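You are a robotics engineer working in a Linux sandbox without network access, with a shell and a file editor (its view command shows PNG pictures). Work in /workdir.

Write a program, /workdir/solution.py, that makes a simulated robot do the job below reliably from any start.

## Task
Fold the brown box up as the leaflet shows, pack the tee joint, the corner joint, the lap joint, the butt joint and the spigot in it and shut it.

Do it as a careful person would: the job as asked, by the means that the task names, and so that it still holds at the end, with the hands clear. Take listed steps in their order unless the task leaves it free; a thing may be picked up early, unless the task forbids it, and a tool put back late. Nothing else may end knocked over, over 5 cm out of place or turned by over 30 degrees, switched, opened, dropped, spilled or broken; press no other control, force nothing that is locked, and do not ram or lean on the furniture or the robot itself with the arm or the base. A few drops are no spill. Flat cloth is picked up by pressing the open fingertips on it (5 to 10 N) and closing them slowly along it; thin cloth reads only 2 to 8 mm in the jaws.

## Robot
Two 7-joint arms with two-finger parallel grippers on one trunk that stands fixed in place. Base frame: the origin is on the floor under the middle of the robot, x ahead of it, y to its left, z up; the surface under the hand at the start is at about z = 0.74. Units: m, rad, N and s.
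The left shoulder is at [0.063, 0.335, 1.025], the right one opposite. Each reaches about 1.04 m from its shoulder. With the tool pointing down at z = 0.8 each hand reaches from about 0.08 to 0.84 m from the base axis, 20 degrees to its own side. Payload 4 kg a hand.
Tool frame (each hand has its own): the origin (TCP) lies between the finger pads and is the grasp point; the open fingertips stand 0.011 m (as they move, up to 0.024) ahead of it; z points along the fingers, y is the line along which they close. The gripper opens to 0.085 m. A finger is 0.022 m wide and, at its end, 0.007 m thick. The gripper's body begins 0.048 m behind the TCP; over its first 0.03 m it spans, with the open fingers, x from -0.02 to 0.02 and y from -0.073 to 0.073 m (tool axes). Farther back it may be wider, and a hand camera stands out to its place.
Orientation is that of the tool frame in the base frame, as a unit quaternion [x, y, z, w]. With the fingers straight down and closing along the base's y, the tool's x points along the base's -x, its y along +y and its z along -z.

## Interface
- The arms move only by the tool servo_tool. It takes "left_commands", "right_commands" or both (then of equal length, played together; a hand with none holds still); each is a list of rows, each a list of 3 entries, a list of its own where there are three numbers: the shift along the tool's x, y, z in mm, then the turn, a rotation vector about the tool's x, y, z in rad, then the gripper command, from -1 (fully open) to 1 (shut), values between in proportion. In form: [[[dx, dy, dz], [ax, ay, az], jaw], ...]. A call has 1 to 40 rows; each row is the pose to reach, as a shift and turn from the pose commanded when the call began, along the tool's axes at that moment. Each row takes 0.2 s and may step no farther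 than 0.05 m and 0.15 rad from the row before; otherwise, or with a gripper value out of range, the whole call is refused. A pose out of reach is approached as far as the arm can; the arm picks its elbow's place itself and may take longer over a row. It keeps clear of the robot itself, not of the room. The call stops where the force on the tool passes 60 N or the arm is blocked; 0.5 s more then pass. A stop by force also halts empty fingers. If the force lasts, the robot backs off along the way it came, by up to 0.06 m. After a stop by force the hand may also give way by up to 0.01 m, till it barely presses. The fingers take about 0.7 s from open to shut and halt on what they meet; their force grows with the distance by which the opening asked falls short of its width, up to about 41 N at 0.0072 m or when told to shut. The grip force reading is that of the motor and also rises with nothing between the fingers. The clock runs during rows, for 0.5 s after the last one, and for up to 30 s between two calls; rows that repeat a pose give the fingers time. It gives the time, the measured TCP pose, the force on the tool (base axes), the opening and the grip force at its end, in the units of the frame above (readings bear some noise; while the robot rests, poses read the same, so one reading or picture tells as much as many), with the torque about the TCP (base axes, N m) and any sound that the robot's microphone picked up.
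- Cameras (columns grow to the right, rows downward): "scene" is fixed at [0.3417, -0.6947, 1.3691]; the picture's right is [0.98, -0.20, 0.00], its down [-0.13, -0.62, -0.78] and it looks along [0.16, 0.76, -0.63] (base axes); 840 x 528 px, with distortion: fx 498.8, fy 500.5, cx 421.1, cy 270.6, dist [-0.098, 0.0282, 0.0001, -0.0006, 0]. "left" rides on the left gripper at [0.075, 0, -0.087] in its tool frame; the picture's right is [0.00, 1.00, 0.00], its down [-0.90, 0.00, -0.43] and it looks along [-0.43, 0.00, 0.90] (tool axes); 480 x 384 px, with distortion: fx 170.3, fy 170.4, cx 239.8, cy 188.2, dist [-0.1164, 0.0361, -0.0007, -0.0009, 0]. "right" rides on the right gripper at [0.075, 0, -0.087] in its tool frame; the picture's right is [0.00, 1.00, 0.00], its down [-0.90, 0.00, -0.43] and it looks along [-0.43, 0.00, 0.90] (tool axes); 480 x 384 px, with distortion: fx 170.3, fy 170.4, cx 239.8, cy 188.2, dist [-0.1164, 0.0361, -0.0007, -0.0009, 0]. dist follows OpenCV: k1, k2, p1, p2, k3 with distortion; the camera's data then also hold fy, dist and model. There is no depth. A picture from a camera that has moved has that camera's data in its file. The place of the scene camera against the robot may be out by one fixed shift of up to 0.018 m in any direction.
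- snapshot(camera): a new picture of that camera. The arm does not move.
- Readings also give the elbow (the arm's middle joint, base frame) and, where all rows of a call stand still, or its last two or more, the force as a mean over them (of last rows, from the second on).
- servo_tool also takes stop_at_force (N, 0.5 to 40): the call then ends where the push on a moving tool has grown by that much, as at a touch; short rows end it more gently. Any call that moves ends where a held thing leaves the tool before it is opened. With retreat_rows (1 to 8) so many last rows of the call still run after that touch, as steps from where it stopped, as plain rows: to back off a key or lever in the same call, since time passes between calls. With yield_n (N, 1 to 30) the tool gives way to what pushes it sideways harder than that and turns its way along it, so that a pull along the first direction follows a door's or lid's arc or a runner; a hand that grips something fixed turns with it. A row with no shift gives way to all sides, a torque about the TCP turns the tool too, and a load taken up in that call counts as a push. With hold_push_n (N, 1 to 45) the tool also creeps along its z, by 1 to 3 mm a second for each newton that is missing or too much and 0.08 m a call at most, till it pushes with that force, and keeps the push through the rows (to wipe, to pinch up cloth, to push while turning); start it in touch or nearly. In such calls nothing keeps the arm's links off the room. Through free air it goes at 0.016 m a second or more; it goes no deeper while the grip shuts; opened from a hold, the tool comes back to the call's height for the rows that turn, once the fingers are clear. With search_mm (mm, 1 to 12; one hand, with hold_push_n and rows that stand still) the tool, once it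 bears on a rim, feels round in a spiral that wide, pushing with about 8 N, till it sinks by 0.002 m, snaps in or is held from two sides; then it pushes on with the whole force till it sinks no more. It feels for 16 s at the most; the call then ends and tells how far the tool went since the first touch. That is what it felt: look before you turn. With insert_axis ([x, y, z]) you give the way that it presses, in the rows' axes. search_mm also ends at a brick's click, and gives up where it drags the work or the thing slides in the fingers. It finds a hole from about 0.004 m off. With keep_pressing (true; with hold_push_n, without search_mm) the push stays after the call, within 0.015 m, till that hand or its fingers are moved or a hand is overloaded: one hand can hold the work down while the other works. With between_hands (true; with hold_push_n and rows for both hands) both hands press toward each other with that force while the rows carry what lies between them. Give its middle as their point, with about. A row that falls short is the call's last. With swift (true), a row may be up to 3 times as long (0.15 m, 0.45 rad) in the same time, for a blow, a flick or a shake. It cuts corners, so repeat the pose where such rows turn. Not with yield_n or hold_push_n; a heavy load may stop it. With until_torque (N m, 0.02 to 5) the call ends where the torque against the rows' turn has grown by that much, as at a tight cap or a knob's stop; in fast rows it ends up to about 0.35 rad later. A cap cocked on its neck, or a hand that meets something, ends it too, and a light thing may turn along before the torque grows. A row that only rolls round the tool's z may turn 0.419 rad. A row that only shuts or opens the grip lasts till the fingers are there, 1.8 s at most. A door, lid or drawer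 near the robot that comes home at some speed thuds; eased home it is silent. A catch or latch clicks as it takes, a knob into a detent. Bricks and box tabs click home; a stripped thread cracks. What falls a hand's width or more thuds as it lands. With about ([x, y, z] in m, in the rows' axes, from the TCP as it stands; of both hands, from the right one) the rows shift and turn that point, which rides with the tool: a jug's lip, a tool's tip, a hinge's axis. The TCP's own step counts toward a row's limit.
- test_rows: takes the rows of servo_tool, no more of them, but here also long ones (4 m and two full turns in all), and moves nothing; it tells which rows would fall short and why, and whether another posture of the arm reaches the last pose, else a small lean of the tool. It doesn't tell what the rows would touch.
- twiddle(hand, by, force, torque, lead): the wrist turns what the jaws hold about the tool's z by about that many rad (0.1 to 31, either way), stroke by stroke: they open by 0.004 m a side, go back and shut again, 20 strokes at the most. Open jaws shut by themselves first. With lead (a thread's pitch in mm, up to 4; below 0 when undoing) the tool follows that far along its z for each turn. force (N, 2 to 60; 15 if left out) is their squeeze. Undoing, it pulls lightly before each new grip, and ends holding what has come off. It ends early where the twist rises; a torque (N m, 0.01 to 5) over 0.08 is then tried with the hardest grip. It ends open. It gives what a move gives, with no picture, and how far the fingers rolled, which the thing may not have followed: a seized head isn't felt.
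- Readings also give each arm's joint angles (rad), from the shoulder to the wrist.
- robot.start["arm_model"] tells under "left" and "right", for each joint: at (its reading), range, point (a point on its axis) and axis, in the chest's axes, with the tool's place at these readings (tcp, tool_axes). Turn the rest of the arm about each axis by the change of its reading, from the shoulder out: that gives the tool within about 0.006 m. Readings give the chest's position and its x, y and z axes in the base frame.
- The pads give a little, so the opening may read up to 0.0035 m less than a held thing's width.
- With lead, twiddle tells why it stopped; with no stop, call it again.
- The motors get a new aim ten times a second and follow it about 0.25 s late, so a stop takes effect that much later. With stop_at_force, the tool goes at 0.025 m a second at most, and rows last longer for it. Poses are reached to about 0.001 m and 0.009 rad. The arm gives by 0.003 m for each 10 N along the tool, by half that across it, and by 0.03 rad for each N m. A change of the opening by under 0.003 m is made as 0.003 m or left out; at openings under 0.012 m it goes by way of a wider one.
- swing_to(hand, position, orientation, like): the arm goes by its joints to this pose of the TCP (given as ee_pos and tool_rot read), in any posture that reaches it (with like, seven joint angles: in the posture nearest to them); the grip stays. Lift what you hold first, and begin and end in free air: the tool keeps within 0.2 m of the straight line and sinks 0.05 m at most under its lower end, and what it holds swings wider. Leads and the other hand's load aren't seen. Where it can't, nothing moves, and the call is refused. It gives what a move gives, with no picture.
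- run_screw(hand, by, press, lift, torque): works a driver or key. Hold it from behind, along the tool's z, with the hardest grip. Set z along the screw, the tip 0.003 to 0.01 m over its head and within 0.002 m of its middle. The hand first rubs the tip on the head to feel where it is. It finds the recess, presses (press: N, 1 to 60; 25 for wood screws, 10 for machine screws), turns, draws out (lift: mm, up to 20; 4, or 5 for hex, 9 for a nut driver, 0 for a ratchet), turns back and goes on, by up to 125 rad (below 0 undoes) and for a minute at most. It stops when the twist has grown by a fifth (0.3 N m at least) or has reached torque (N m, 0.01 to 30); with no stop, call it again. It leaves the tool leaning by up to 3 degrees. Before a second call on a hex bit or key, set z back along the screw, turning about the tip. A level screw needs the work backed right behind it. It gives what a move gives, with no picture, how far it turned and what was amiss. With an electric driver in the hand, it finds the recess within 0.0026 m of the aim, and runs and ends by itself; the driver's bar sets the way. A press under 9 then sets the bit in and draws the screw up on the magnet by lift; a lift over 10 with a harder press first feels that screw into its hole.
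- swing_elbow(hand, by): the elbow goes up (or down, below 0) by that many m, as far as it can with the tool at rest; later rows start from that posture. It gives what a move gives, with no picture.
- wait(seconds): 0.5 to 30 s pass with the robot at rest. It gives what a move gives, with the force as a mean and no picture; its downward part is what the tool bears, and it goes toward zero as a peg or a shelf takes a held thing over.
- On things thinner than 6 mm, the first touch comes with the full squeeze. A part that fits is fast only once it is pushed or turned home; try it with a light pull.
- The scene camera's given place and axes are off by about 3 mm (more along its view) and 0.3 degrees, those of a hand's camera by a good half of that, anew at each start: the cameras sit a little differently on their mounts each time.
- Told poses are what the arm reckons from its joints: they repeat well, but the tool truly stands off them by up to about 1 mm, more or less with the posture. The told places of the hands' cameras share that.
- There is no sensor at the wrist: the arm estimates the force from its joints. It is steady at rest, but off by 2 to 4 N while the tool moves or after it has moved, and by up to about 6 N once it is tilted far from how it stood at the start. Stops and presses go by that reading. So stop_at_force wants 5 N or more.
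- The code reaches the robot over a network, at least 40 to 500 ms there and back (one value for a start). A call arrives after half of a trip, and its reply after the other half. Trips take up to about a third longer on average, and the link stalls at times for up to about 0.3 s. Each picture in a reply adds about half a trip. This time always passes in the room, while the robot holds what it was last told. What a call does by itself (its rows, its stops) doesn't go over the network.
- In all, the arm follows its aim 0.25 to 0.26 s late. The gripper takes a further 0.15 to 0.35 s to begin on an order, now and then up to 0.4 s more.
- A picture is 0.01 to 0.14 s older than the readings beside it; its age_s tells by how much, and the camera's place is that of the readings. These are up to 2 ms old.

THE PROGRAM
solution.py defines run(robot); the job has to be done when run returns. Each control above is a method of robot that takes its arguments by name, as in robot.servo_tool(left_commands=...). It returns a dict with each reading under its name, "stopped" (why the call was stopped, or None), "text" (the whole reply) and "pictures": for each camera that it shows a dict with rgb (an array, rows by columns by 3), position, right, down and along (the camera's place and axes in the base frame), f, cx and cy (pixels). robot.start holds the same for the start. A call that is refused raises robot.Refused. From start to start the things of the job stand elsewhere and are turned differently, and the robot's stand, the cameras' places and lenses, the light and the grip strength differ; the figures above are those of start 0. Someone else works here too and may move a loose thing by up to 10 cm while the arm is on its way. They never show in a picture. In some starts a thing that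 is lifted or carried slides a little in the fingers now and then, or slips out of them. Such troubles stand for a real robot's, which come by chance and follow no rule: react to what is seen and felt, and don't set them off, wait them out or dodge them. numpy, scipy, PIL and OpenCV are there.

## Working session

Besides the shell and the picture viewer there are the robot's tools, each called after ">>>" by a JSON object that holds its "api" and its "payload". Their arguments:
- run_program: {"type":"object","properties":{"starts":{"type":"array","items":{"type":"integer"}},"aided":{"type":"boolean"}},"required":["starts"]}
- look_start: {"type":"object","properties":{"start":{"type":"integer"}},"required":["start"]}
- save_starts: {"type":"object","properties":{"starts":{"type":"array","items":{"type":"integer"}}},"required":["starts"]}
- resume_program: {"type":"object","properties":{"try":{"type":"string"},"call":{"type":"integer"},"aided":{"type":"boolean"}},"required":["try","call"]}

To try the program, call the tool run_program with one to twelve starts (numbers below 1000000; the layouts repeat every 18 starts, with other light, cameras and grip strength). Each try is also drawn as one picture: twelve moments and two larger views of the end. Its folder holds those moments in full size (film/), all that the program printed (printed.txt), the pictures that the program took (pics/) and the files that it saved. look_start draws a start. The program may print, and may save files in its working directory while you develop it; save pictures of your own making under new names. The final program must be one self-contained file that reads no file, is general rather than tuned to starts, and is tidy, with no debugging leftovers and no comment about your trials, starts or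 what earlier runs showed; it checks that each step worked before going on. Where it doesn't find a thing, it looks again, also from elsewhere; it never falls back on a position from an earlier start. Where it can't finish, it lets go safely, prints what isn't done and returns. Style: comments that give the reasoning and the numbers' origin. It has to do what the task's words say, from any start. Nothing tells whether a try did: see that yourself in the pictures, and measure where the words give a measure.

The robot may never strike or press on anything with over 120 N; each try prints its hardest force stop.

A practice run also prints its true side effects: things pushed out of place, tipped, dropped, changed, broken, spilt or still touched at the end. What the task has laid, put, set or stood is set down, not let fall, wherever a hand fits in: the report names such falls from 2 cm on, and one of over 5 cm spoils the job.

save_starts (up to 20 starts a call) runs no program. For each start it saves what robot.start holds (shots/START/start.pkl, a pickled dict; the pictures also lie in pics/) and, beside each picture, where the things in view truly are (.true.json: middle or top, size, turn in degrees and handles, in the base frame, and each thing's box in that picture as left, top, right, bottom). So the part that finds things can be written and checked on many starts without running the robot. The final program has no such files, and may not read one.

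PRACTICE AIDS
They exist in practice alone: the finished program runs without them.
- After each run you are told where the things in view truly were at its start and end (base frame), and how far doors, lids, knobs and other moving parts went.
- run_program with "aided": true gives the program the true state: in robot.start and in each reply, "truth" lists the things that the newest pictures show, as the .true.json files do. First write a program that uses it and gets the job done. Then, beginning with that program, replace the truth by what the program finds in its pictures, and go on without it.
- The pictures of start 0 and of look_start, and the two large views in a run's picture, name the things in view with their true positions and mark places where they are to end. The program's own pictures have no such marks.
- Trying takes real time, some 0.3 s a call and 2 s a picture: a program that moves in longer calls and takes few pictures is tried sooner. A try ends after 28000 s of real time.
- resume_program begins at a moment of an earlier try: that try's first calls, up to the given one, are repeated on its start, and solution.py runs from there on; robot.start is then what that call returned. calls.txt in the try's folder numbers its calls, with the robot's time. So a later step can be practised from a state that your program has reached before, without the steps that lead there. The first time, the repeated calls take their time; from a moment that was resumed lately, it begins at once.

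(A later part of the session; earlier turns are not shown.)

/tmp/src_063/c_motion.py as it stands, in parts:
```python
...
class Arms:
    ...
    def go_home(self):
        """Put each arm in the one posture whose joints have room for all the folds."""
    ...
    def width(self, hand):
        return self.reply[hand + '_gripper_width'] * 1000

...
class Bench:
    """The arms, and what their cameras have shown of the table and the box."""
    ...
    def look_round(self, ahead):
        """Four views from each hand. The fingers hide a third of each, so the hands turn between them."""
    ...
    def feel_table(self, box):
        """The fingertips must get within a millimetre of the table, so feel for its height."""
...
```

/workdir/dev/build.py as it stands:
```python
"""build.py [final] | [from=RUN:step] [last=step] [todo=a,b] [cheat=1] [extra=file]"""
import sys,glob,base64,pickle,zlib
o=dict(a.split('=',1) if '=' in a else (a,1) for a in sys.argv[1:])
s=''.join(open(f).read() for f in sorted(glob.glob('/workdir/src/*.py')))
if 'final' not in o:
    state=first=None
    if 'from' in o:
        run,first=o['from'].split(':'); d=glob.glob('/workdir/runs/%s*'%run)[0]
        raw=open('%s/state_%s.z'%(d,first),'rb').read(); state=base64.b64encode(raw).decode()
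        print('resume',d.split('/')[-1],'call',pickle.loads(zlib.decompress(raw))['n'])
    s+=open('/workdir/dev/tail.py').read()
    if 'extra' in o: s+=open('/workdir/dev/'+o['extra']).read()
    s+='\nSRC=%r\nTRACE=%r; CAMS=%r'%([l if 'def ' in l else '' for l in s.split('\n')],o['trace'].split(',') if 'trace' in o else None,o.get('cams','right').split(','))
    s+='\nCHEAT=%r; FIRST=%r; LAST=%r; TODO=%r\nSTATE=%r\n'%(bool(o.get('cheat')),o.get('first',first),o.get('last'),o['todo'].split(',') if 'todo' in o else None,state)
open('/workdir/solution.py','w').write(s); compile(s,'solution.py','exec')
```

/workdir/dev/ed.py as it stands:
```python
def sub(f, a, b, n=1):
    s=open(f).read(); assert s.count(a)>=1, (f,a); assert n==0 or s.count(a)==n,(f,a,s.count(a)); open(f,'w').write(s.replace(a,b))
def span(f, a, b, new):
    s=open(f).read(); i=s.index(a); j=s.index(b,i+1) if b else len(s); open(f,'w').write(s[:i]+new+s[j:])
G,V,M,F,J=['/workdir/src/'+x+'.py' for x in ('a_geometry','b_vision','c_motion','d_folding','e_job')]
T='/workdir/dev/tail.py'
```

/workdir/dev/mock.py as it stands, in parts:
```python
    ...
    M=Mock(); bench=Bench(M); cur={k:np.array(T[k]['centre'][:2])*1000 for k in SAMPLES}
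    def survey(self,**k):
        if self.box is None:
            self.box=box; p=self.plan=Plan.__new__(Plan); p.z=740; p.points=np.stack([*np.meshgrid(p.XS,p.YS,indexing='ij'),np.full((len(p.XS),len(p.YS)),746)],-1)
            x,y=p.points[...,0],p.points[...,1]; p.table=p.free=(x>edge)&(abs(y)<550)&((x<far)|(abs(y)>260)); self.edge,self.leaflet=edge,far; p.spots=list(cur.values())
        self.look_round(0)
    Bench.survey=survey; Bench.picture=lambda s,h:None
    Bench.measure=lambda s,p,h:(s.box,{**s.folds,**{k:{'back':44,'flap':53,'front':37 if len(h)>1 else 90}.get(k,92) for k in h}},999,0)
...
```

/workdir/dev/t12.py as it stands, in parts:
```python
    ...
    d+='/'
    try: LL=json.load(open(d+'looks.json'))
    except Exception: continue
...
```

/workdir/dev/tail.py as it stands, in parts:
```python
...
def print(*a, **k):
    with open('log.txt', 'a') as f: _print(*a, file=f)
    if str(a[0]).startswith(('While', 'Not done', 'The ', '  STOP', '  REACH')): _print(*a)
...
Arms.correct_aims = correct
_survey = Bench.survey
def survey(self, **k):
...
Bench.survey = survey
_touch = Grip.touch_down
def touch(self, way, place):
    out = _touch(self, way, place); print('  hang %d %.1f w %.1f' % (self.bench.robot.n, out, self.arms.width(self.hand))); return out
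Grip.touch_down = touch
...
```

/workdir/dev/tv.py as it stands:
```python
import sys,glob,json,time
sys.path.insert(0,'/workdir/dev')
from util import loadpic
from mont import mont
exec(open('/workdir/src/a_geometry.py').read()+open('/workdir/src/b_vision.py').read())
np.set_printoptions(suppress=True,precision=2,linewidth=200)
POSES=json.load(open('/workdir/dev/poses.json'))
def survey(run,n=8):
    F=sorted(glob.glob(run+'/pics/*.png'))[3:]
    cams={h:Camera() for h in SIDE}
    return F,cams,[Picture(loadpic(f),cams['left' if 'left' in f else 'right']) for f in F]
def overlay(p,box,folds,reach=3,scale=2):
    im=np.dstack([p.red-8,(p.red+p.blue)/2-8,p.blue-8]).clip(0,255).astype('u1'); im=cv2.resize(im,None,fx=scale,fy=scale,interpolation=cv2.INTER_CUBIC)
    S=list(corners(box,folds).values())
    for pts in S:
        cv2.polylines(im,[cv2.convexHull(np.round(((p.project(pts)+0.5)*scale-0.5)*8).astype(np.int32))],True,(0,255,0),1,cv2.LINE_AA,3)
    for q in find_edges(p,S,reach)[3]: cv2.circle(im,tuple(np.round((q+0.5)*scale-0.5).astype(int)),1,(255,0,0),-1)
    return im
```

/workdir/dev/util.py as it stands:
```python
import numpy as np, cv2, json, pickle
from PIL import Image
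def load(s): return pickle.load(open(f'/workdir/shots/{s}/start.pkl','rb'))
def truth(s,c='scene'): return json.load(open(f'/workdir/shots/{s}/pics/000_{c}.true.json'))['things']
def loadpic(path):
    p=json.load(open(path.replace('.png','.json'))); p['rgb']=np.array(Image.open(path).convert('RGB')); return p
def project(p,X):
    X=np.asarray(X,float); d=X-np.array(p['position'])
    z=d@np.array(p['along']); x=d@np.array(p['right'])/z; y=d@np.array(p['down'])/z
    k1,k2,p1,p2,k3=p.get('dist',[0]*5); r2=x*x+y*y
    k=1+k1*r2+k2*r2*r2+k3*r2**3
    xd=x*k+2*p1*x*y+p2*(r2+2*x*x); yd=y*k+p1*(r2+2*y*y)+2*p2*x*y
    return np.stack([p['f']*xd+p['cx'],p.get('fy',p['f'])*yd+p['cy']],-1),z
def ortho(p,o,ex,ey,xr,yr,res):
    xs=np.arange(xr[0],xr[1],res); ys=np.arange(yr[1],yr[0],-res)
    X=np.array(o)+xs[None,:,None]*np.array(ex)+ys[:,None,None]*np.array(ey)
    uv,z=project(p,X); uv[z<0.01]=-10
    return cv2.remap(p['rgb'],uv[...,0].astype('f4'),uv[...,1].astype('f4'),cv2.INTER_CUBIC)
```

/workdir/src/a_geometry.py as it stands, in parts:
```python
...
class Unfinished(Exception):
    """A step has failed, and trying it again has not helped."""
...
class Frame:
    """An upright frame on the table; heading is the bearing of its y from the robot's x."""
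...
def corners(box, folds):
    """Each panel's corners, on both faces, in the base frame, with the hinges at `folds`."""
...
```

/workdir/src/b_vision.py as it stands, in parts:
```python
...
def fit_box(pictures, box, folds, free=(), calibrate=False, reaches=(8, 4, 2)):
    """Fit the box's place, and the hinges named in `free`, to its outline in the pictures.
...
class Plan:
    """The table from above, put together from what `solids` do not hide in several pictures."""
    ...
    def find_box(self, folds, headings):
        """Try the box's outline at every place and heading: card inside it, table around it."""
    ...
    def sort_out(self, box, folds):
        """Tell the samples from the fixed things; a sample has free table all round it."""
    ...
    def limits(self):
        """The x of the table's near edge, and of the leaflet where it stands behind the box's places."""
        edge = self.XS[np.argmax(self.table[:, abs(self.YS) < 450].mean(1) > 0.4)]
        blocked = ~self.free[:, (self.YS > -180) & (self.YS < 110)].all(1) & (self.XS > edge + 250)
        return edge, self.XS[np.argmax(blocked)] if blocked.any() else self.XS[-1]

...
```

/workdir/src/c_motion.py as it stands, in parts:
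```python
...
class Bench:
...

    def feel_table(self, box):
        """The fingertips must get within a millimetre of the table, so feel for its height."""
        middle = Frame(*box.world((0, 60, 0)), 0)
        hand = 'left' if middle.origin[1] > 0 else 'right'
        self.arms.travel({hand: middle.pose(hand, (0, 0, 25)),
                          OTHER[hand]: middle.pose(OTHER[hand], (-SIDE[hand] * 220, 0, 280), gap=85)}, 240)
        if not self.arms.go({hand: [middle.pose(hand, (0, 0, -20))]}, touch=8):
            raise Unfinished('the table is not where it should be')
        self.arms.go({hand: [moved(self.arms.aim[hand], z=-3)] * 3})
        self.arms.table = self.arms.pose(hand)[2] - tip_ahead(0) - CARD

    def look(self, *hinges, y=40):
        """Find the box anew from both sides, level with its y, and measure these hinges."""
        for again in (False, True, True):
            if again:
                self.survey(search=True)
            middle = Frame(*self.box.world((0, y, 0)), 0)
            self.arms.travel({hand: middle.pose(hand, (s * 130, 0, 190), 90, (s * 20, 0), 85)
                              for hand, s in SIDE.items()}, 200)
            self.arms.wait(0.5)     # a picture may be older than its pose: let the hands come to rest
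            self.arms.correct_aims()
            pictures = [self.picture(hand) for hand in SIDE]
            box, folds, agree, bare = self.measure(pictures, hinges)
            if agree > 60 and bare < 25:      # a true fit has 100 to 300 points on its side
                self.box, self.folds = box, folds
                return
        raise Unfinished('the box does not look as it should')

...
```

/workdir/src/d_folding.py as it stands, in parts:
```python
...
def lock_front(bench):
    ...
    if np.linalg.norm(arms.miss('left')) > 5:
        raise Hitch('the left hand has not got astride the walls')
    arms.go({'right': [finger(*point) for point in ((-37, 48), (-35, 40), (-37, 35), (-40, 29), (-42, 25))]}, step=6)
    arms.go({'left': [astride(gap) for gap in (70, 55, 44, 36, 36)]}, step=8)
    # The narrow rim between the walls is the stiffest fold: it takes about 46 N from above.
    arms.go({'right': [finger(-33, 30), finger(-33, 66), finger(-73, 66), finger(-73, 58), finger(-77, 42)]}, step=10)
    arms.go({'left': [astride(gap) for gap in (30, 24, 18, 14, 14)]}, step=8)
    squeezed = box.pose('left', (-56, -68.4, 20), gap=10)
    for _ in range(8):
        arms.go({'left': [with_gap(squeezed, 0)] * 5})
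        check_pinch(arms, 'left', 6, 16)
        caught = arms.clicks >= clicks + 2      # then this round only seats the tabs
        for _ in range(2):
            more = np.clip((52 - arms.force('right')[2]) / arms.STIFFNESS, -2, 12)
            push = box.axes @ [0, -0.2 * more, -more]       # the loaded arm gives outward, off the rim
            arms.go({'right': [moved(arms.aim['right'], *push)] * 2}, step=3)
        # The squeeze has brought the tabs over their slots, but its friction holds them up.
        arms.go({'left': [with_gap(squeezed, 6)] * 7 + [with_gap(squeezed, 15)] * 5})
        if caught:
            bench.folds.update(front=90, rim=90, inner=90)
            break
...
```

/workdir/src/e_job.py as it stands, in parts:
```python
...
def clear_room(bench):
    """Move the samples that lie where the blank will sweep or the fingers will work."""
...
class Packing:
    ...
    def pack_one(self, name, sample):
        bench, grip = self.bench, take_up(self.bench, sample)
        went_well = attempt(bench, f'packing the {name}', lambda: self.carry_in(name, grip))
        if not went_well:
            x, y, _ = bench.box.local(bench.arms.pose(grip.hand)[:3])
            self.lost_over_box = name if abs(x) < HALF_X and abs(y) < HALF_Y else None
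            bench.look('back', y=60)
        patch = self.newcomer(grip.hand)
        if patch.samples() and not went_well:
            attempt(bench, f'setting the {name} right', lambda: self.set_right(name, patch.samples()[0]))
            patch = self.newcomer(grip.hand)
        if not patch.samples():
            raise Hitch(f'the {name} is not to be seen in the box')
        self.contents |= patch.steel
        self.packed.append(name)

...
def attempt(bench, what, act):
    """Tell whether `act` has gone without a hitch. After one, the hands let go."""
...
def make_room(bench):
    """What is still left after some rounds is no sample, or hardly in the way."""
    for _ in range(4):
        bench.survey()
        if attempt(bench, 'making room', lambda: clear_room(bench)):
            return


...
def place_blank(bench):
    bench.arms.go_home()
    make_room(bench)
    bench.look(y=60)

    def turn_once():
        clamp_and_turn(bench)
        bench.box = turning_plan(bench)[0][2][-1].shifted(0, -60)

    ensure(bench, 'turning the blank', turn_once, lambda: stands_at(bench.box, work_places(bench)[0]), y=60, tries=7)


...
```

```bash
cd /workdir; sed -i "s|try: LL=json.load(open(d+'looks.json'))|try: LL=json.load(open(d+'looks.json')); open(d+'log.txt')|" dev/t12.py; python3 dev/t12.py
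```

```text
056_start111/ 17 5 []
056_start111/ 138 5 [] (array([-0.,  2.]), array([-0., -0.]), 934) (array([30., -0.]), array([-0., -0.]), 933) (array([-50.,  20.]), array([-0., -0.]), 934)
056_start111/ 165 5 [] (array([1., 1.]), array([-0.,  0.]), 937) (array([30., -0.]), array([-0.,  0.]), 934) (array([-50.,  20.]), array([-0.,  0.]), 936)
056_start111/ 192 5 [] (array([3., 2.]), array([-0., -0.]), 940) (array([30., -0.]), array([-0., -0.]), 940) (array([-50.,  20.]), array([-0., -0.]), 940)
056_start115/ 17 5 []
056_start115/ 123 5 [] (array([1., 2.]), array([ 0., -0.]), 804) (array([30., -0.]), array([ 0., -0.]), 804) (array([-50.,  20.]), array([ 0., -0.]), 803)
056_start117/ 17 5 []
056_start117/ 180 5 [] (array([ 0., -0.]), array([-0., 18.]), 578) (array([30., -0.]), array([-0., 18.]), 579) (array([-50.,  20.]), array([-0., 18.]), 574)
056_start117/ 196 5 [] (array([3., 0.]), array([-0., 18.]), 579) (array([30., -0.]), array([-0., 18.]), 581) (array([-50.,  20.]), array([-0., 18.]), 581)
056_start122/ 17 5 []
056_start122/ 207 5 [] (array([ -13., -159.]), array([ -11., -178.]), 317) (array([30., -0.]), array([ 9., -2.]), 32) (array([-50.,  20.]), array([-6.,  2.]), 36)
056_start122/ 242 5 [] (array([  -4., -162.]), array([  -1., -180.]), 287) (array([30.,  0.]), array([14., -5.]), 34) (array([-50.,  20.]), array([-5.,  0.]), 39)
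056_start122/ 275 5 [] (array([ -15., -156.]), array([ -12., -167.]), 328) (array([30.,  0.]), array([11., -3.]), 30) (array([-50.,  20.]), array([-7.,  4.]), 43)
063_start129/ 17 5 []
063_start129/ 229 5 [] (array([  8., 190.]), array([ -5., 165.]), 48) (array([30., -0.]), array([ 0., -0.]), 1004) (array([-50.,  20.]), array([ 0., -0.]), 1004)
063_start129/ 275 4 [] (array([  8., 185.]), array([ -5., 162.]), 47) (array([30., -0.]), array([0., 0.]), 1010) (array([-50.,  20.]), array([0., 0.]), 1009)
063_start133/ 17 5 []
063_start133/ 50 5 [(757, 122)]
063_start133/ 252 5 [(839, 73)] (array([ 0., 36.]), array([ 0., -0.]), 431) (array([30., -0.]), array([ 0., -1.]), 487) (array([-50.,  20.]), array([ 0., -2.]), 489)
063_start133/ 284 5 [(839, 73)] (array([ 0., 36.]), array([0., 0.]), 371) (array([30., -0.]), array([-0., -1.]), 471) (array([-50.,  20.]), array([-0., -1.]), 479)
063_start135/ 17 5 []
063_start135/ 222 5 [] (array([ -1., -22.]), array([-0.,  0.]), 1376) (array([30.,  0.]), array([-0.,  0.]), 1376) (array([-50.,  20.]), array([-0.,  0.]), 1376)
063_start139/ 17 5 [(223, -174)]
063_start139/ 211 5 [] (array([  1., -25.]), array([-0.,  0.]), 1478) (array([30., -0.]), array([-0.,  0.]), 1477) (array([-50.,  20.]), array([-0.,  0.]), 1478)
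063_start139/ 286 1 [] (array([  4., 157.]), array([ -4., 160.]), 51) (array([30., -0.]), array([ 0., -0.]), 1479) (array([-50.,  20.]), array([ 0., -0.]), 1479)
066_start133/ 252 5 [(839, 73)] (array([  9., 186.]), array([ -3., 164.]), 53) (array([30., -0.]), array([-0.,  0.]), 1046) (array([-50.,  20.]), array([-0.,  0.]), 1047)
066_start133/ 304 5 [] (array([  9., 186.]), array([ -4., 163.]), 51) (array([30., -0.]), array([ 0., -0.]), 1043) (array([-50.,  20.]), array([ 0., -0.]), 1042)
```

```bash
cd /workdir; python3 - <<'E'
exec(open('/workdir/dev/ed.py').read())
span(M,"    def survey(self","    def feel_table",'''    def search(self, pictures):
        # Once its walls stand, the box looks much the same from both ends.
        headings = range(-44, 45, 4) if self.folds else range(-180, 180, 4)
        return Plan(pictures, self.arms.table).find_box(self.folds, headings)

    def map_table(self, pictures):
        self.plan = Plan(pictures, self.arms.table, corners(self.box, self.folds).values())
        self.plan.sort_out(self.box, self.folds)

    def first_survey(self):
        """Find the blank, the table's height and its limits, and calibrate the cameras on the blank."""
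        for ahead in (0, 50, -40):
            pictures = self.look_round(ahead)
            box = self.search(pictures)
            if box:
                self.feel_table(box)
                self.box = fit_box(pictures, Frame(*box.origin[:2], self.arms.table, box.heading), {}, calibrate=True)[0]
                self.map_table(pictures)
                self.edge, self.leaflet = self.plan.limits()
                return
        raise Unfinished('the brown box is not to be seen')

    def survey(self):
        """Find the box, the samples and the free room anew. A raised lid can mislead the search."""
        pictures = self.look_round(0)
        fits = [fit_box(pictures, box, self.folds, reaches=(24, 16, 8, 4, 2))
                for box in (self.box, self.search(pictures)) if box]
        self.box = max(fits, key=lambda fit: fit[2])[0]
        self.map_table(pictures)

''')
sub(M,"self.survey(search=True)","self.survey()")
sub(J,'''    for _ in range(4):
        bench.survey()
        if attempt(bench, 'making room', lambda: clear_room(bench)):
            return
''','''    for _ in range(8):
        if attempt(bench, 'making room', lambda: clear_room(bench)):
            return
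        bench.survey()
''')
sub(J,"""        if not went_well:
            make_room(bench)
""","""        if not went_well:
            bench.survey()
            make_room(bench)
""")
sub(J,"""    bench.arms.go_home()
    make_room(bench)""","""    bench.arms.go_home()
    bench.first_survey()
    make_room(bench)""")
span(T,"_survey = Bench.survey","_touch =","""_survey = Bench.map_table
def survey(self, p):
    _survey(self, p); print('survey %d' % self.robot.n, self.box.origin, '%.1f' % self.box.heading, 'limits', *self.plan.limits(), *[np.round(s) for s in self.plan.spots])
Bench.map_table = survey
""")
sub(T,"print('  hang %d %.1f w %.1f' % (self.bench.robot.n, out, self.arms.width(self.hand))); return out","abs(out) > 1 and print('  hang %d %.1f w %.1f' % (self.bench.robot.n, out, self.arms.width(self.hand))); return out")
sub('/workdir/dev/mock.py',"Bench.survey=survey;","Bench.survey=Bench.first_survey=survey;")
E
python3 dev/build.py; python3 dev/mock.py 2>&1 | tail -2 | cut -c1-200
```

```text
16 edge 335 far 774 moves 0 parked 0 t 602 207 {('lift', 'close'): 77, ('hold_down', 'close'): 82}
17 edge 333 far 856 moves 0 parked 0 t 540 186 {('lift', 'close'): 77, ('hold_down', 'close'): 82}
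```

>>> {"api": "run_program", "payload": {"starts": [140,142,145,138,146,143], "aided": true}}

```text
start 140: the program ran to its end; ended at 495 s after 228 calls; force stops 0; side effects: none; picture: runs/067_start140/film.png
truly, at the start (base frame, m): brown box middle [0.578, -0.008, 0.741], turned -173.0 degrees; tee joint middle [0.452, 0.393, 0.75], turned 24.0 degrees; brown box inside top [0.578, -0.009, 0.743], turned -173.0 degrees; corner joint middle [0.422, 0.314, 0.75], turned -174.0 degrees; lap joint middle [0.67, 0.331, 0.748], turned 171.0 degrees; butt joint middle [0.648, -0.369, 0.747], turned 52.0 degrees; spigot middle [0.438, -0.251, 0.75], turned -126.0 degrees; brown box inner wall middle [0.559, 0.141, 0.741], turned to -0.0 degrees (shut 90.0, open 0.0); brown box right back ear middle [0.465, -0.118, 0.741], turned to 0.0 degrees (shut 90.0, open 0.0); brown box right lid wing middle [0.487, -0.21, 0.741], turned to 0.0 degrees (shut 90.0, open 0.0); brown box wall top middle [0.562, 0.114, 0.741], turned to -0.0 degrees (shut 90.0, open 0.0); brown box right side middle [0.453, -0.023, 0.741], turned to 0.0 degrees (shut 90.0, open 0.0); brown box front wall middle [0.566, 0.087, 0.741], turned to -0.0 degrees (shut 90.0, open 0.0); brown box back wall middle [0.59, -0.103, 0.741], turned to -0.0 degrees (shut 90.0, open 0.0); brown box lid middle [0.601, -0.193, 0.741], turned to 0.0 degrees (shut 90.0, open 0.0); brown box left front ear middle [0.69, 0.105, 0.741], turned to -0.0 degrees (shut 90.0, open 0.0)
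truly, at the end (base frame, m): brown box middle [0.475, 0.085, 0.747], turned -98.0 degrees; tee joint middle [0.452, 0.393, 0.75], turned 24.0 degrees; brown box inside top [0.477, 0.085, 0.748], turned -98.0 degrees; corner joint middle [0.422, 0.314, 0.75], turned -174.0 degrees; lap joint middle [0.67, 0.331, 0.748], turned 171.0 degrees; butt joint middle [0.648, -0.369, 0.747], turned 52.0 degrees; spigot middle [0.406, -0.283, 0.75], turned -126.0 degrees; brown box left side middle [0.487, 0.185, 0.771], turned to 91.9 degrees (shut 90.0, open 0.0); brown box left back ear middle [0.551, 0.149, 0.774], turned to 88.3 degrees (shut 90.0, open 0.0); brown box right back ear middle [0.531, 0.003, 0.774], turned to 91.4 degrees (shut 90.0, open 0.0); brown box right side middle [0.46, -0.015, 0.771], turned to 91.9 degrees (shut 90.0, open 0.0); brown box right lid wing middle [0.647, -0.054, 0.761], turned to 0.6 degrees (shut 90.0, open 0.0); brown box left front ear middle [0.415, 0.165, 0.765], turned to 88.3 degrees (shut 90.0, open 0.0); brown box left lid wing middle [0.677, 0.174, 0.761], turned to 0.4 degrees (shut 90.0, open 0.0); brown box back wall middle [0.57, 0.072, 0.754], turned to 0.3 degrees (shut 90.0, open 0.0); brown box right front ear middle [0.396, 0.023, 0.765], turned to 88.2 degrees (shut 90.0, open 0.0)
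truly, parts that move: brown box inner wall turns from 90 (shut) to 0 (open) degrees: -0 at the start, -0.1 to 137.7 on the way, 77.9 at the end; brown box right back ear turns from 90 (shut) to 0 (open) degrees: 0 at the start, -60.5 to 172 on the way, 91.4 at the end; brown box right lid wing turns from 90 (shut) to 0 (open) degrees: 0 at the start, 0 to 0.6 on the way, 0.6 at the end; brown box wall top turns from 90 (shut) to 0 (open) degrees: -0 at the start, -0.4 to 48.4 on the way, 21.8 at the end; brown box right side turns from 90 (shut) to 0 (open) degrees: 0 at the start, -0.1 to 155.2 on the way, 91.9 at the end; brown box front wall turns from 90 (shut) to 0 (open) degrees: -0 at the start, -0.3 to 90.7 on the way, 26.4 at the end; brown box back wall turns from 90 (shut) to 0 (open) degrees: -0 at the start, -0.6 to 0.3 on the way, 0.3 at the end; brown box lid turns from 90 (shut) to 0 (open) degrees: 0 at the start, 0 to 0.4 on the way, 0 at the end
While locking the front wall: the left hand reads 16 mm, not 6 to 16
While locking the front wall: the left hand reads 50 mm, not 6 to 16
While sliding the box: the left hand reads 3 mm, not 6 to 14
While sliding the box: the left hand reads 0 mm, not 6 to 14
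Not done: the box does not look as it should

start 142: the program ran to its end; ended at 560 s after 227 calls; force stops 0; side effects: none; picture: runs/067_start142/film.png
truly, at the start (base frame, m): brown box middle [0.579, -0.003, 0.741], turned 173.0 degrees; tee joint middle [0.548, 0.305, 0.75], turned -78.0 degrees; brown box inside top [0.579, -0.004, 0.743], turned 173.0 degrees; corner joint middle [0.282, 0.068, 0.75], turned -150.0 degrees; lap joint middle [0.403, 0.178, 0.748], turned 69.0 degrees; butt joint middle [0.583, -0.38, 0.747], turned -137.0 degrees; spigot middle [0.346, -0.392, 0.75], turned 131.0 degrees; brown box right front ear middle [0.466, 0.11, 0.741], turned to -0.0 degrees (shut 90.0, open 0.0); brown box lid middle [0.556, -0.187, 0.741], turned to 0.0 degrees (shut 90.0, open 0.0); brown box wall top middle [0.594, 0.12, 0.741], turned to -0.0 degrees (shut 90.0, open 0.0); brown box inner wall middle [0.597, 0.146, 0.741], turned to -0.0 degrees (shut 90.0, open 0.0); brown box right lid wing middle [0.441, -0.176, 0.741], turned to 0.0 degrees (shut 90.0, open 0.0); brown box front wall middle [0.59, 0.092, 0.741], turned to -0.0 degrees (shut 90.0, open 0.0); brown box lid flap middle [0.545, -0.273, 0.741], turned to 0.0 degrees (shut 90.0, open 0.0); brown box right side middle [0.454, 0.013, 0.741], turned to 0.0 degrees (shut 90.0, open 0.0); brown box back wall middle [0.567, -0.098, 0.741], turned to -0.0 degrees (shut 90.0, open 0.0)
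truly, at the end (base frame, m): brown box middle [0.443, 0.065, 0.742], turned -87.0 degrees; tee joint middle [0.548, 0.305, 0.75], turned -78.0 degrees; brown box inside top [0.444, 0.065, 0.743], turned -87.0 degrees; corner joint middle [0.362, 0.31, 0.75], turned -150.0 degrees; lap joint middle [0.456, 0.333, 0.748], turned 69.0 degrees; butt joint middle [0.583, -0.38, 0.747], turned -137.0 degrees; spigot middle [0.346, -0.392, 0.75], turned 131.0 degrees; brown box left side middle [0.437, 0.171, 0.765], turned to 77.4 degrees (shut 90.0, open 0.0); brown box right side middle [0.448, -0.036, 0.766], turned to 91.9 degrees (shut 90.0, open 0.0); brown box left back ear middle [0.507, 0.149, 0.771], turned to 89.0 degrees (shut 90.0, open 0.0); brown box left front ear middle [0.36, 0.14, 0.771], turned to 70.3 degrees (shut 90.0, open 0.0); brown box right front ear middle [0.378, -0.01, 0.765], turned to 88.7 degrees (shut 90.0, open 0.0); brown box right back ear middle [0.514, -0.005, 0.765], turned to 91.8 degrees (shut 90.0, open 0.0); brown box inner wall middle [0.335, 0.059, 0.789], turned to 61.0 degrees (shut 90.0, open 0.0); brown box wall top middle [0.326, 0.058, 0.765], turned to 31.5 degrees (shut 90.0, open 0.0); brown box front wall middle [0.349, 0.06, 0.752], turned to 25.6 degrees (shut 90.0, open 0.0)
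truly, parts that move: brown box right front ear turns from 90 (shut) to 0 (open) degrees: -0 at the start, -63.3 to 172 on the way, 88.7 at the end; brown box lid turns from 90 (shut) to 0 (open) degrees: 0 at the start, 0 to 0.4 on the way, 0 at the end; brown box wall top turns from 90 (shut) to 0 (open) degrees: -0 at the start, -0.6 to 69.7 on the way, 31.5 at the end; brown box inner wall turns from 90 (shut) to 0 (open) degrees: -0 at the start, -0 to 136.9 on the way, 61 at the end; brown box right lid wing turns from 90 (shut) to 0 (open) degrees: 0 at the start, 0 to 0.1 on the way, 0.1 at the end; brown box front wall turns from 90 (shut) to 0 (open) degrees: -0 at the start, -0.4 to 90.7 on the way, 25.6 at the end; brown box lid flap turns from 90 (shut) to 0 (open) degrees: 0 at the start, 0 to 0 on the way, -0 at the end; brown box right side turns from 90 (shut) to 0 (open) degrees: 0 at the start, -0.1 to 156 on the way, 91.9 at the end
While locking the front wall: the left hand reads 3 mm, not 6 to 16
Not done: the box does not look as it should

start 145: the program ran to its end; ended at 897 s after 377 calls; force stops 0; side effects: none; picture: runs/067_start145/film.png
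truly, at the start (base frame, m): brown box middle [0.611, 0.029, 0.741], turned 55.0 degrees; tee joint middle [0.507, 0.435, 0.75], turned 61.0 degrees; brown box inside top [0.61, 0.03, 0.743], turned 55.0 degrees; corner joint middle [0.697, 0.216, 0.75], turned 87.0 degrees; lap joint middle [0.495, 0.316, 0.748], turned 30.0 degrees; butt joint middle [0.416, -0.203, 0.747], turned 18.0 degrees; spigot middle [0.483, -0.177, 0.75], turned -3.0 degrees; brown box right lid wing middle [0.521, 0.231, 0.741], turned to 0.0 degrees (shut 90.0, open 0.0); brown box left back ear middle [0.462, -0.02, 0.741], turned to 0.0 degrees (shut 90.0, open 0.0); brown box left side middle [0.54, -0.074, 0.741], turned to 0.0 degrees (shut 90.0, open 0.0); brown box left lid wing middle [0.39, 0.042, 0.741], turned to 0.0 degrees (shut 90.0, open 0.0); brown box right back ear middle [0.604, 0.187, 0.741], turned to 0.0 degrees (shut 90.0, open 0.0); brown box lid flap middle [0.387, 0.184, 0.741], turned to 0.0 degrees (shut 90.0, open 0.0); brown box back wall middle [0.532, 0.084, 0.741], turned to -0.0 degrees (shut 90.0, open 0.0); brown box left front ear middle [0.62, -0.129, 0.741], turned to -0.0 degrees (shut 90.0, open 0.0); brown box lid middle [0.458, 0.135, 0.741], turned to 0.0 degrees (shut 90.0, open 0.0)
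truly, at the end (base frame, m): brown box right lid wing middle [0.387, -0.156, 0.769], turned to 93.1 degrees (shut 90.0, open 0.0); brown box left lid wing middle [0.389, 0.035, 0.769], turned to 95.5 degrees (shut 90.0, open 0.0); brown box right side middle [0.382, -0.161, 0.766], turned to 91.5 degrees (shut 90.0, open 0.0); brown box left side middle [0.385, 0.041, 0.766], turned to 91.5 degrees (shut 90.0, open 0.0); brown box lid middle [0.391, -0.06, 0.787], turned to 94.7 degrees (shut 90.0, open 0.0); brown box wall top middle [0.315, -0.059, 0.79], turned to 83.1 degrees (shut 90.0, open 0.0); brown box back wall middle [0.456, -0.061, 0.766], turned to 87.5 degrees (shut 90.0, open 0.0); brown box inner wall middle [0.319, -0.059, 0.767], turned to 96.0 degrees (shut 90.0, open 0.0); brown box lid flap middle [0.323, -0.059, 0.765], turned to 84.9 degrees (shut 90.0, open 0.0); brown box front wall middle [0.312, -0.059, 0.766], turned to 89.4 degrees (shut 90.0, open 0.0)
truly, parts that move: brown box right lid wing turns from 90 (shut) to 0 (open) degrees: 0 at the start, 0 to 156.6 on the way, 93.1 at the end; brown box left back ear turns from 90 (shut) to 0 (open) degrees: 0 at the start, -60.7 to 171.6 on the way, 89.5 at the end; brown box left side turns from 90 (shut) to 0 (open) degrees: 0 at the start, -0.2 to 155.2 on the way, 91.5 at the end; brown box left lid wing turns from 90 (shut) to 0 (open) degrees: 0 at the start, 0 to 160.6 on the way, 95.5 at the end; brown box right back ear turns from 90 (shut) to 0 (open) degrees: 0 at the start, -65.3 to 172 on the way, 89.5 at the end; brown box lid flap turns from 90 (shut) to 0 (open) degrees: 0 at the start, 0 to 110.9 on the way, 84.9 at the end; brown box back wall turns from 90 (shut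) to 0 (open) degrees: -0 at the start, -0.2 to 90.5 on the way, 87.5 at the end; brown box left front ear turns from 90 (shut) to 0 (open) degrees: -0 at the start, -60.7 to 171.8 on the way, 89.6 at the end
  STOP 144 stopped in row 4 (right hand): the held thing left the tool; the commanded pose is now the measured one
While packing: the sample is no longer where it was

start 138: the program ran to its end; ended at 850 s after 371 calls; force stops 0; side effects: none; picture: runs/067_start138/film.png
truly, at the start (base frame, m): brown box middle [0.583, -0.164, 0.741], turned 94.0 degrees; tee joint middle [0.428, 0.05, 0.75], turned -94.0 degrees; brown box inside top [0.582, -0.164, 0.743], turned 94.0 degrees; corner joint middle [0.327, 0.104, 0.75], turned -39.0 degrees; lap joint middle [0.51, 0.179, 0.748], turned -10.0 degrees; butt joint middle [0.402, -0.387, 0.747], turned 21.0 degrees; spigot middle [0.577, -0.384, 0.75], turned -65.0 degrees; brown box left back ear middle [0.496, -0.295, 0.741], turned to 0.0 degrees (shut 90.0, open 0.0); brown box left side middle [0.591, -0.289, 0.741], turned to 0.0 degrees (shut 90.0, open 0.0); brown box left lid wing middle [0.402, -0.291, 0.741], turned to 0.0 degrees (shut 90.0, open 0.0); brown box right lid wing middle [0.387, -0.061, 0.741], turned to 0.0 degrees (shut 90.0, open 0.0); brown box right back ear middle [0.481, -0.045, 0.741], turned to 0.0 degrees (shut 90.0, open 0.0); brown box left front ear middle [0.689, -0.283, 0.741], turned to -0.0 degrees (shut 90.0, open 0.0); brown box back wall middle [0.488, -0.17, 0.741], turned to -0.0 degrees (shut 90.0, open 0.0); brown box lid middle [0.398, -0.176, 0.741], turned to 0.0 degrees (shut 90.0, open 0.0); brown box right side middle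 [0.576, -0.038, 0.741], turned to 0.0 degrees (shut 90.0, open 0.0)
truly, at the end (base frame, m): brown box right lid wing middle [0.388, -0.155, 0.769], turned to 93.3 degrees (shut 90.0, open 0.0); brown box left lid wing middle [0.39, 0.036, 0.769], turned to 95.0 degrees (shut 90.0, open 0.0); brown box right side middle [0.383, -0.16, 0.766], turned to 91.5 degrees (shut 90.0, open 0.0); brown box left side middle [0.385, 0.042, 0.766], turned to 91.5 degrees (shut 90.0, open 0.0); brown box lid middle [0.391, -0.059, 0.787], turned to 94.5 degrees (shut 90.0, open 0.0); brown box wall top middle [0.316, -0.059, 0.79], turned to 85.5 degrees (shut 90.0, open 0.0); brown box lid flap middle [0.324, -0.059, 0.765], turned to 85.1 degrees (shut 90.0, open 0.0); brown box inner wall middle [0.319, -0.059, 0.766], turned to 93.7 degrees (shut 90.0, open 0.0); brown box back wall middle [0.457, -0.06, 0.766], turned to 87.5 degrees (shut 90.0, open 0.0); brown box front wall middle [0.312, -0.059, 0.766], turned to 89.4 degrees (shut 90.0, open 0.0)
truly, parts that move: brown box left back ear turns from 90 (shut) to 0 (open) degrees: 0 at the start, -63.9 to 170.2 on the way, 89.5 at the end; brown box left side turns from 90 (shut) to 0 (open) degrees: 0 at the start, -0.1 to 156.2 on the way, 91.5 at the end; brown box left lid wing turns from 90 (shut) to 0 (open) degrees: 0 at the start, 0 to 159.8 on the way, 95 at the end; brown box right lid wing turns from 90 (shut) to 0 (open) degrees: 0 at the start, 0 to 157.1 on the way, 93.3 at the end; brown box right back ear turns from 90 (shut) to 0 (open) degrees: 0 at the start, -56 to 172 on the way, 89.5 at the end; brown box left front ear turns from 90 (shut) to 0 (open) degrees: -0 at the start, -63.9 to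 170.6 on the way, 89.6 at the end; brown box back wall turns from 90 (shut) to 0 (open) degrees: -0 at the start, -0.2 to 90.5 on the way, 87.5 at the end; brown box lid turns from 90 (shut) to 0 (open) degrees: 0 at the start, 0 to 94.5 on the way, 94.5 at the end
While making room: the sample is no longer where it was

start 146: the program ran to its end; ended at 921 s after 337 calls; force stops 1, the hardest at 60 N; side effects: none; picture: runs/067_start146/film.png
truly, at the start (base frame, m): brown box middle [0.386, 0.041, 0.741], turned -94.0 degrees; tee joint middle [0.655, 0.288, 0.75], turned -60.0 degrees; brown box inside top [0.387, 0.041, 0.743], turned -94.0 degrees; corner joint middle [0.447, 0.286, 0.75], turned -15.0 degrees; lap joint middle [0.371, 0.241, 0.748], turned 162.0 degrees; butt joint middle [0.419, -0.331, 0.747], turned -32.0 degrees; spigot middle [0.339, -0.24, 0.75], turned 102.0 degrees; brown box right back ear middle [0.471, -0.091, 0.741], turned to 0.0 degrees (shut 90.0, open 0.0); brown box right lid wing middle [0.566, -0.088, 0.741], turned to 0.0 degrees (shut 90.0, open 0.0); brown box left back ear middle [0.49, 0.159, 0.741], turned to 0.0 degrees (shut 90.0, open 0.0); brown box left lid wing middle [0.583, 0.142, 0.741], turned to 0.0 degrees (shut 90.0, open 0.0); brown box right side middle [0.376, -0.084, 0.741], turned to 0.0 degrees (shut 90.0, open 0.0); brown box left side middle [0.395, 0.167, 0.741], turned to 0.0 degrees (shut 90.0, open 0.0); brown box lid middle [0.571, 0.027, 0.741], turned to -0.0 degrees (shut 90.0, open 0.0); brown box back wall middle [0.481, 0.034, 0.741], turned to -0.0 degrees (shut 90.0, open 0.0); brown box lid flap middle [0.657, 0.021, 0.741], turned to 0.0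 degrees (shut 90.0, open 0.0)
truly, at the end (base frame, m): brown box right lid wing middle [0.386, -0.154, 0.769], turned to 94.7 degrees (shut 90.0, open 0.0); brown box left lid wing middle [0.385, 0.036, 0.769], turned to 97.1 degrees (shut 90.0, open 0.0); brown box right side middle [0.381, -0.159, 0.766], turned to 91.4 degrees (shut 90.0, open 0.0); brown box left side middle [0.381, 0.042, 0.766], turned to 91.4 degrees (shut 90.0, open 0.0); brown box lid middle [0.388, -0.058, 0.787], turned to 94.6 degrees (shut 90.0, open 0.0); brown box wall top middle [0.312, -0.059, 0.79], turned to 84.0 degrees (shut 90.0, open 0.0); brown box inner wall middle [0.316, -0.059, 0.767], turned to 95.1 degrees (shut 90.0, open 0.0); brown box lid flap middle [0.321, -0.059, 0.765], turned to 85.1 degrees (shut 90.0, open 0.0); brown box back wall middle [0.453, -0.058, 0.766], turned to 87.6 degrees (shut 90.0, open 0.0); brown box front wall middle [0.309, -0.059, 0.766], turned to 89.4 degrees (shut 90.0, open 0.0)
truly, parts that move: brown box right back ear turns from 90 (shut) to 0 (open) degrees: 0 at the start, -61.9 to 172 on the way, 89.9 at the end; brown box right lid wing turns from 90 (shut) to 0 (open) degrees: 0 at the start, 0 to 159.1 on the way, 94.7 at the end; brown box left back ear turns from 90 (shut) to 0 (open) degrees: 0 at the start, -59.2 to 172 on the way, 89.6 at the end; brown box left lid wing turns from 90 (shut) to 0 (open) degrees: 0 at the start, 0 to 162.8 on the way, 97.1 at the end; brown box right side turns from 90 (shut) to 0 (open) degrees: 0 at the start, 0 to 155.6 on the way, 91.4 at the end; brown box left side turns from 90 (shut) to 0 (open) degrees: 0 at the start, 0 to 154.8 on the way, 91.4 at the end; brown box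 lid turns from 90 (shut) to 0 (open) degrees: -0 at the start, -1.7 to 94.6 on the way, 94.6 at the end; brown box back wall turns from 90 (shut) to 0 (open) degrees: -0 at the start, -0.2 to 90.5 on the way, 87.6 at the end
  STOP 130 stopped in row 12 (right hand): the force on the tool passed its limit at 60 N (the readings are from after the stop); the commanded pose is now the m
While locking the front wall: stopped in row 12 (right hand): the force on the tool passed its limit at 60 N (the readings are from after the stop); the commanded pose is now the measured one
While packing: the left hand reads 0 mm, not 32 to 46

start 143: the program ran to its end; ended at 823 s after 388 calls; force stops 2, the hardest at 60 N; side effects: none; picture: runs/067_start143/film.png
truly, at the start (base frame, m): brown box middle [0.518, -0.052, 0.741], turned -76.0 degrees; tee joint middle [0.481, 0.307, 0.75], turned -178.0 degrees; brown box inside top [0.52, -0.052, 0.743], turned -76.0 degrees; corner joint middle [0.4, 0.209, 0.75], turned 152.0 degrees; lap joint middle [0.677, 0.231, 0.748], turned -16.0 degrees; butt joint middle [0.483, -0.32, 0.747], turned 116.0 degrees; spigot middle [0.672, -0.237, 0.75], turned -49.0 degrees; brown box right side middle [0.548, -0.174, 0.741], turned to 0.0 degrees (shut 90.0, open 0.0); brown box right front ear middle [0.453, -0.197, 0.741], turned to -0.0 degrees (shut 90.0, open 0.0); brown box right back ear middle [0.64, -0.152, 0.741], turned to 0.0 degrees (shut 90.0, open 0.0); brown box front wall middle [0.425, -0.075, 0.741], turned to -0.0 degrees (shut 90.0, open 0.0); brown box wall top middle [0.399, -0.081, 0.741], turned to -0.0 degrees (shut 90.0, open 0.0); brown box inner wall middle [0.373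, -0.087, 0.741], turned to -0.0 degrees (shut 90.0, open 0.0); brown box back wall middle [0.612, -0.03, 0.741], turned to -0.0 degrees (shut 90.0, open 0.0); brown box left side middle [0.489, 0.07, 0.741], turned to 0.0 degrees (shut 90.0, open 0.0); brown box left back ear middle [0.581, 0.092, 0.741], turned to 0.0 degrees (shut 90.0, open 0.0)
truly, at the end (base frame, m): brown box middle [0.388, -0.065, 0.741], turned -90.0 degrees; tee joint middle [0.368, -0.11, 0.753], turned 90.0 degrees; brown box inside top [0.39, -0.065, 0.743], turned -90.0 degrees; corner joint middle [0.366, -0.019, 0.753], turned 90.0 degrees; lap joint middle [0.422, -0.018, 0.751], turned -90.0 degrees; butt joint middle [0.424, -0.111, 0.75], turned -90.0 degrees; spigot middle [0.398, -0.064, 0.753], turned -90.0 degrees; brown box right lid wing middle [0.506, -0.16, 0.846], turned to 93.1 degrees (shut 90.0, open 0.0); brown box left lid wing middle [0.504, 0.031, 0.846], turned to 95.1 degrees (shut 90.0, open 0.0); brown box lid flap middle [0.537, -0.064, 0.915], turned to 51.0 degrees (shut 90.0, open 0.0); brown box left side middle [0.387, 0.036, 0.766], turned to 89.5 degrees (shut 90.0, open 0.0); brown box right side middle [0.389, -0.166, 0.766], turned to 91.5 degrees (shut 90.0, open 0.0); brown box left back ear middle [0.456, 0.01, 0.766], turned to 88.8 degrees (shut 90.0, open 0.0); brown box right back ear middle [0.457, -0.139, 0.765], turned to 89.0 degrees (shut 90.0, open 0.0); brown box lid middle [0.52, -0.064, 0.836], turned to 22.4 degrees (shut 90.0, open 0.0); brown box wall top middle [0.32, -0.066, 0.789], turned to 92.2 degrees (shut 90.0, open 0.0)
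truly, parts that move: brown box right side turns from 90 (shut) to 0 (open) degrees: 0 at the start, -0.1 to 156.8 on the way, 91.5 at the end; brown box right front ear turns from 90 (shut) to 0 (open) degrees: -0 at the start, -65.9 to 172 on the way, 89.6 at the end; brown box right back ear turns from 90 (shut) to 0 (open) degrees: 0 at the start, -65.8 to 172 on the way, 89 at the end; brown box front wall turns from 90 (shut) to 0 (open) degrees: -0 at the start, -0.5 to 90.7 on the way, 89.4 at the end; brown box wall top turns from 90 (shut) to 0 (open) degrees: -0 at the start, -0.6 to 95.2 on the way, 92.2 at the end; brown box inner wall turns from 90 (shut) to 0 (open) degrees: -0 at the start, -0.4 to 138.4 on the way, 87 at the end; brown box back wall turns from 90 (shut) to 0 (open) degrees: -0 at the start, -0.2 to 44.8 on the way, 44.4 at the end; brown box left side turns from 90 (shut) to 0 (open) degrees: 0 at the start, -0.1 to 156.1 on the way, 89.5 at the end
  STOP 70 stopped in row 9 (left hand): the force on the tool passed its limit at 60 N (the readings are from after the stop); the commanded pose is now the mea
While folding the right ears: stopped in row 9 (left hand): the force on the tool passed its limit at 60 N (the readings are from after the stop); the commanded pose is now the measured one
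  STOP 147 stopped in row 5 (right hand): the held thing left the tool; the commanded pose is now the measured one
  STOP 183 stopped in row 12 (right hand): the force on the tool passed its limit at 60 N (the readings are from after the stop); the commanded pose is now the m
While locking the front wall: stopped in row 12 (right hand): the force on the tool passed its limit at 60 N (the readings are from after the stop); the commanded pose is now the measured one
While shutting the lid: the left hand reads 0 mm, not 6 to 14
  STOP 349 stopped in row 8 (left hand): the held thing left the tool; the commanded pose is now the measured one
Not done: the box does not look as it should
```

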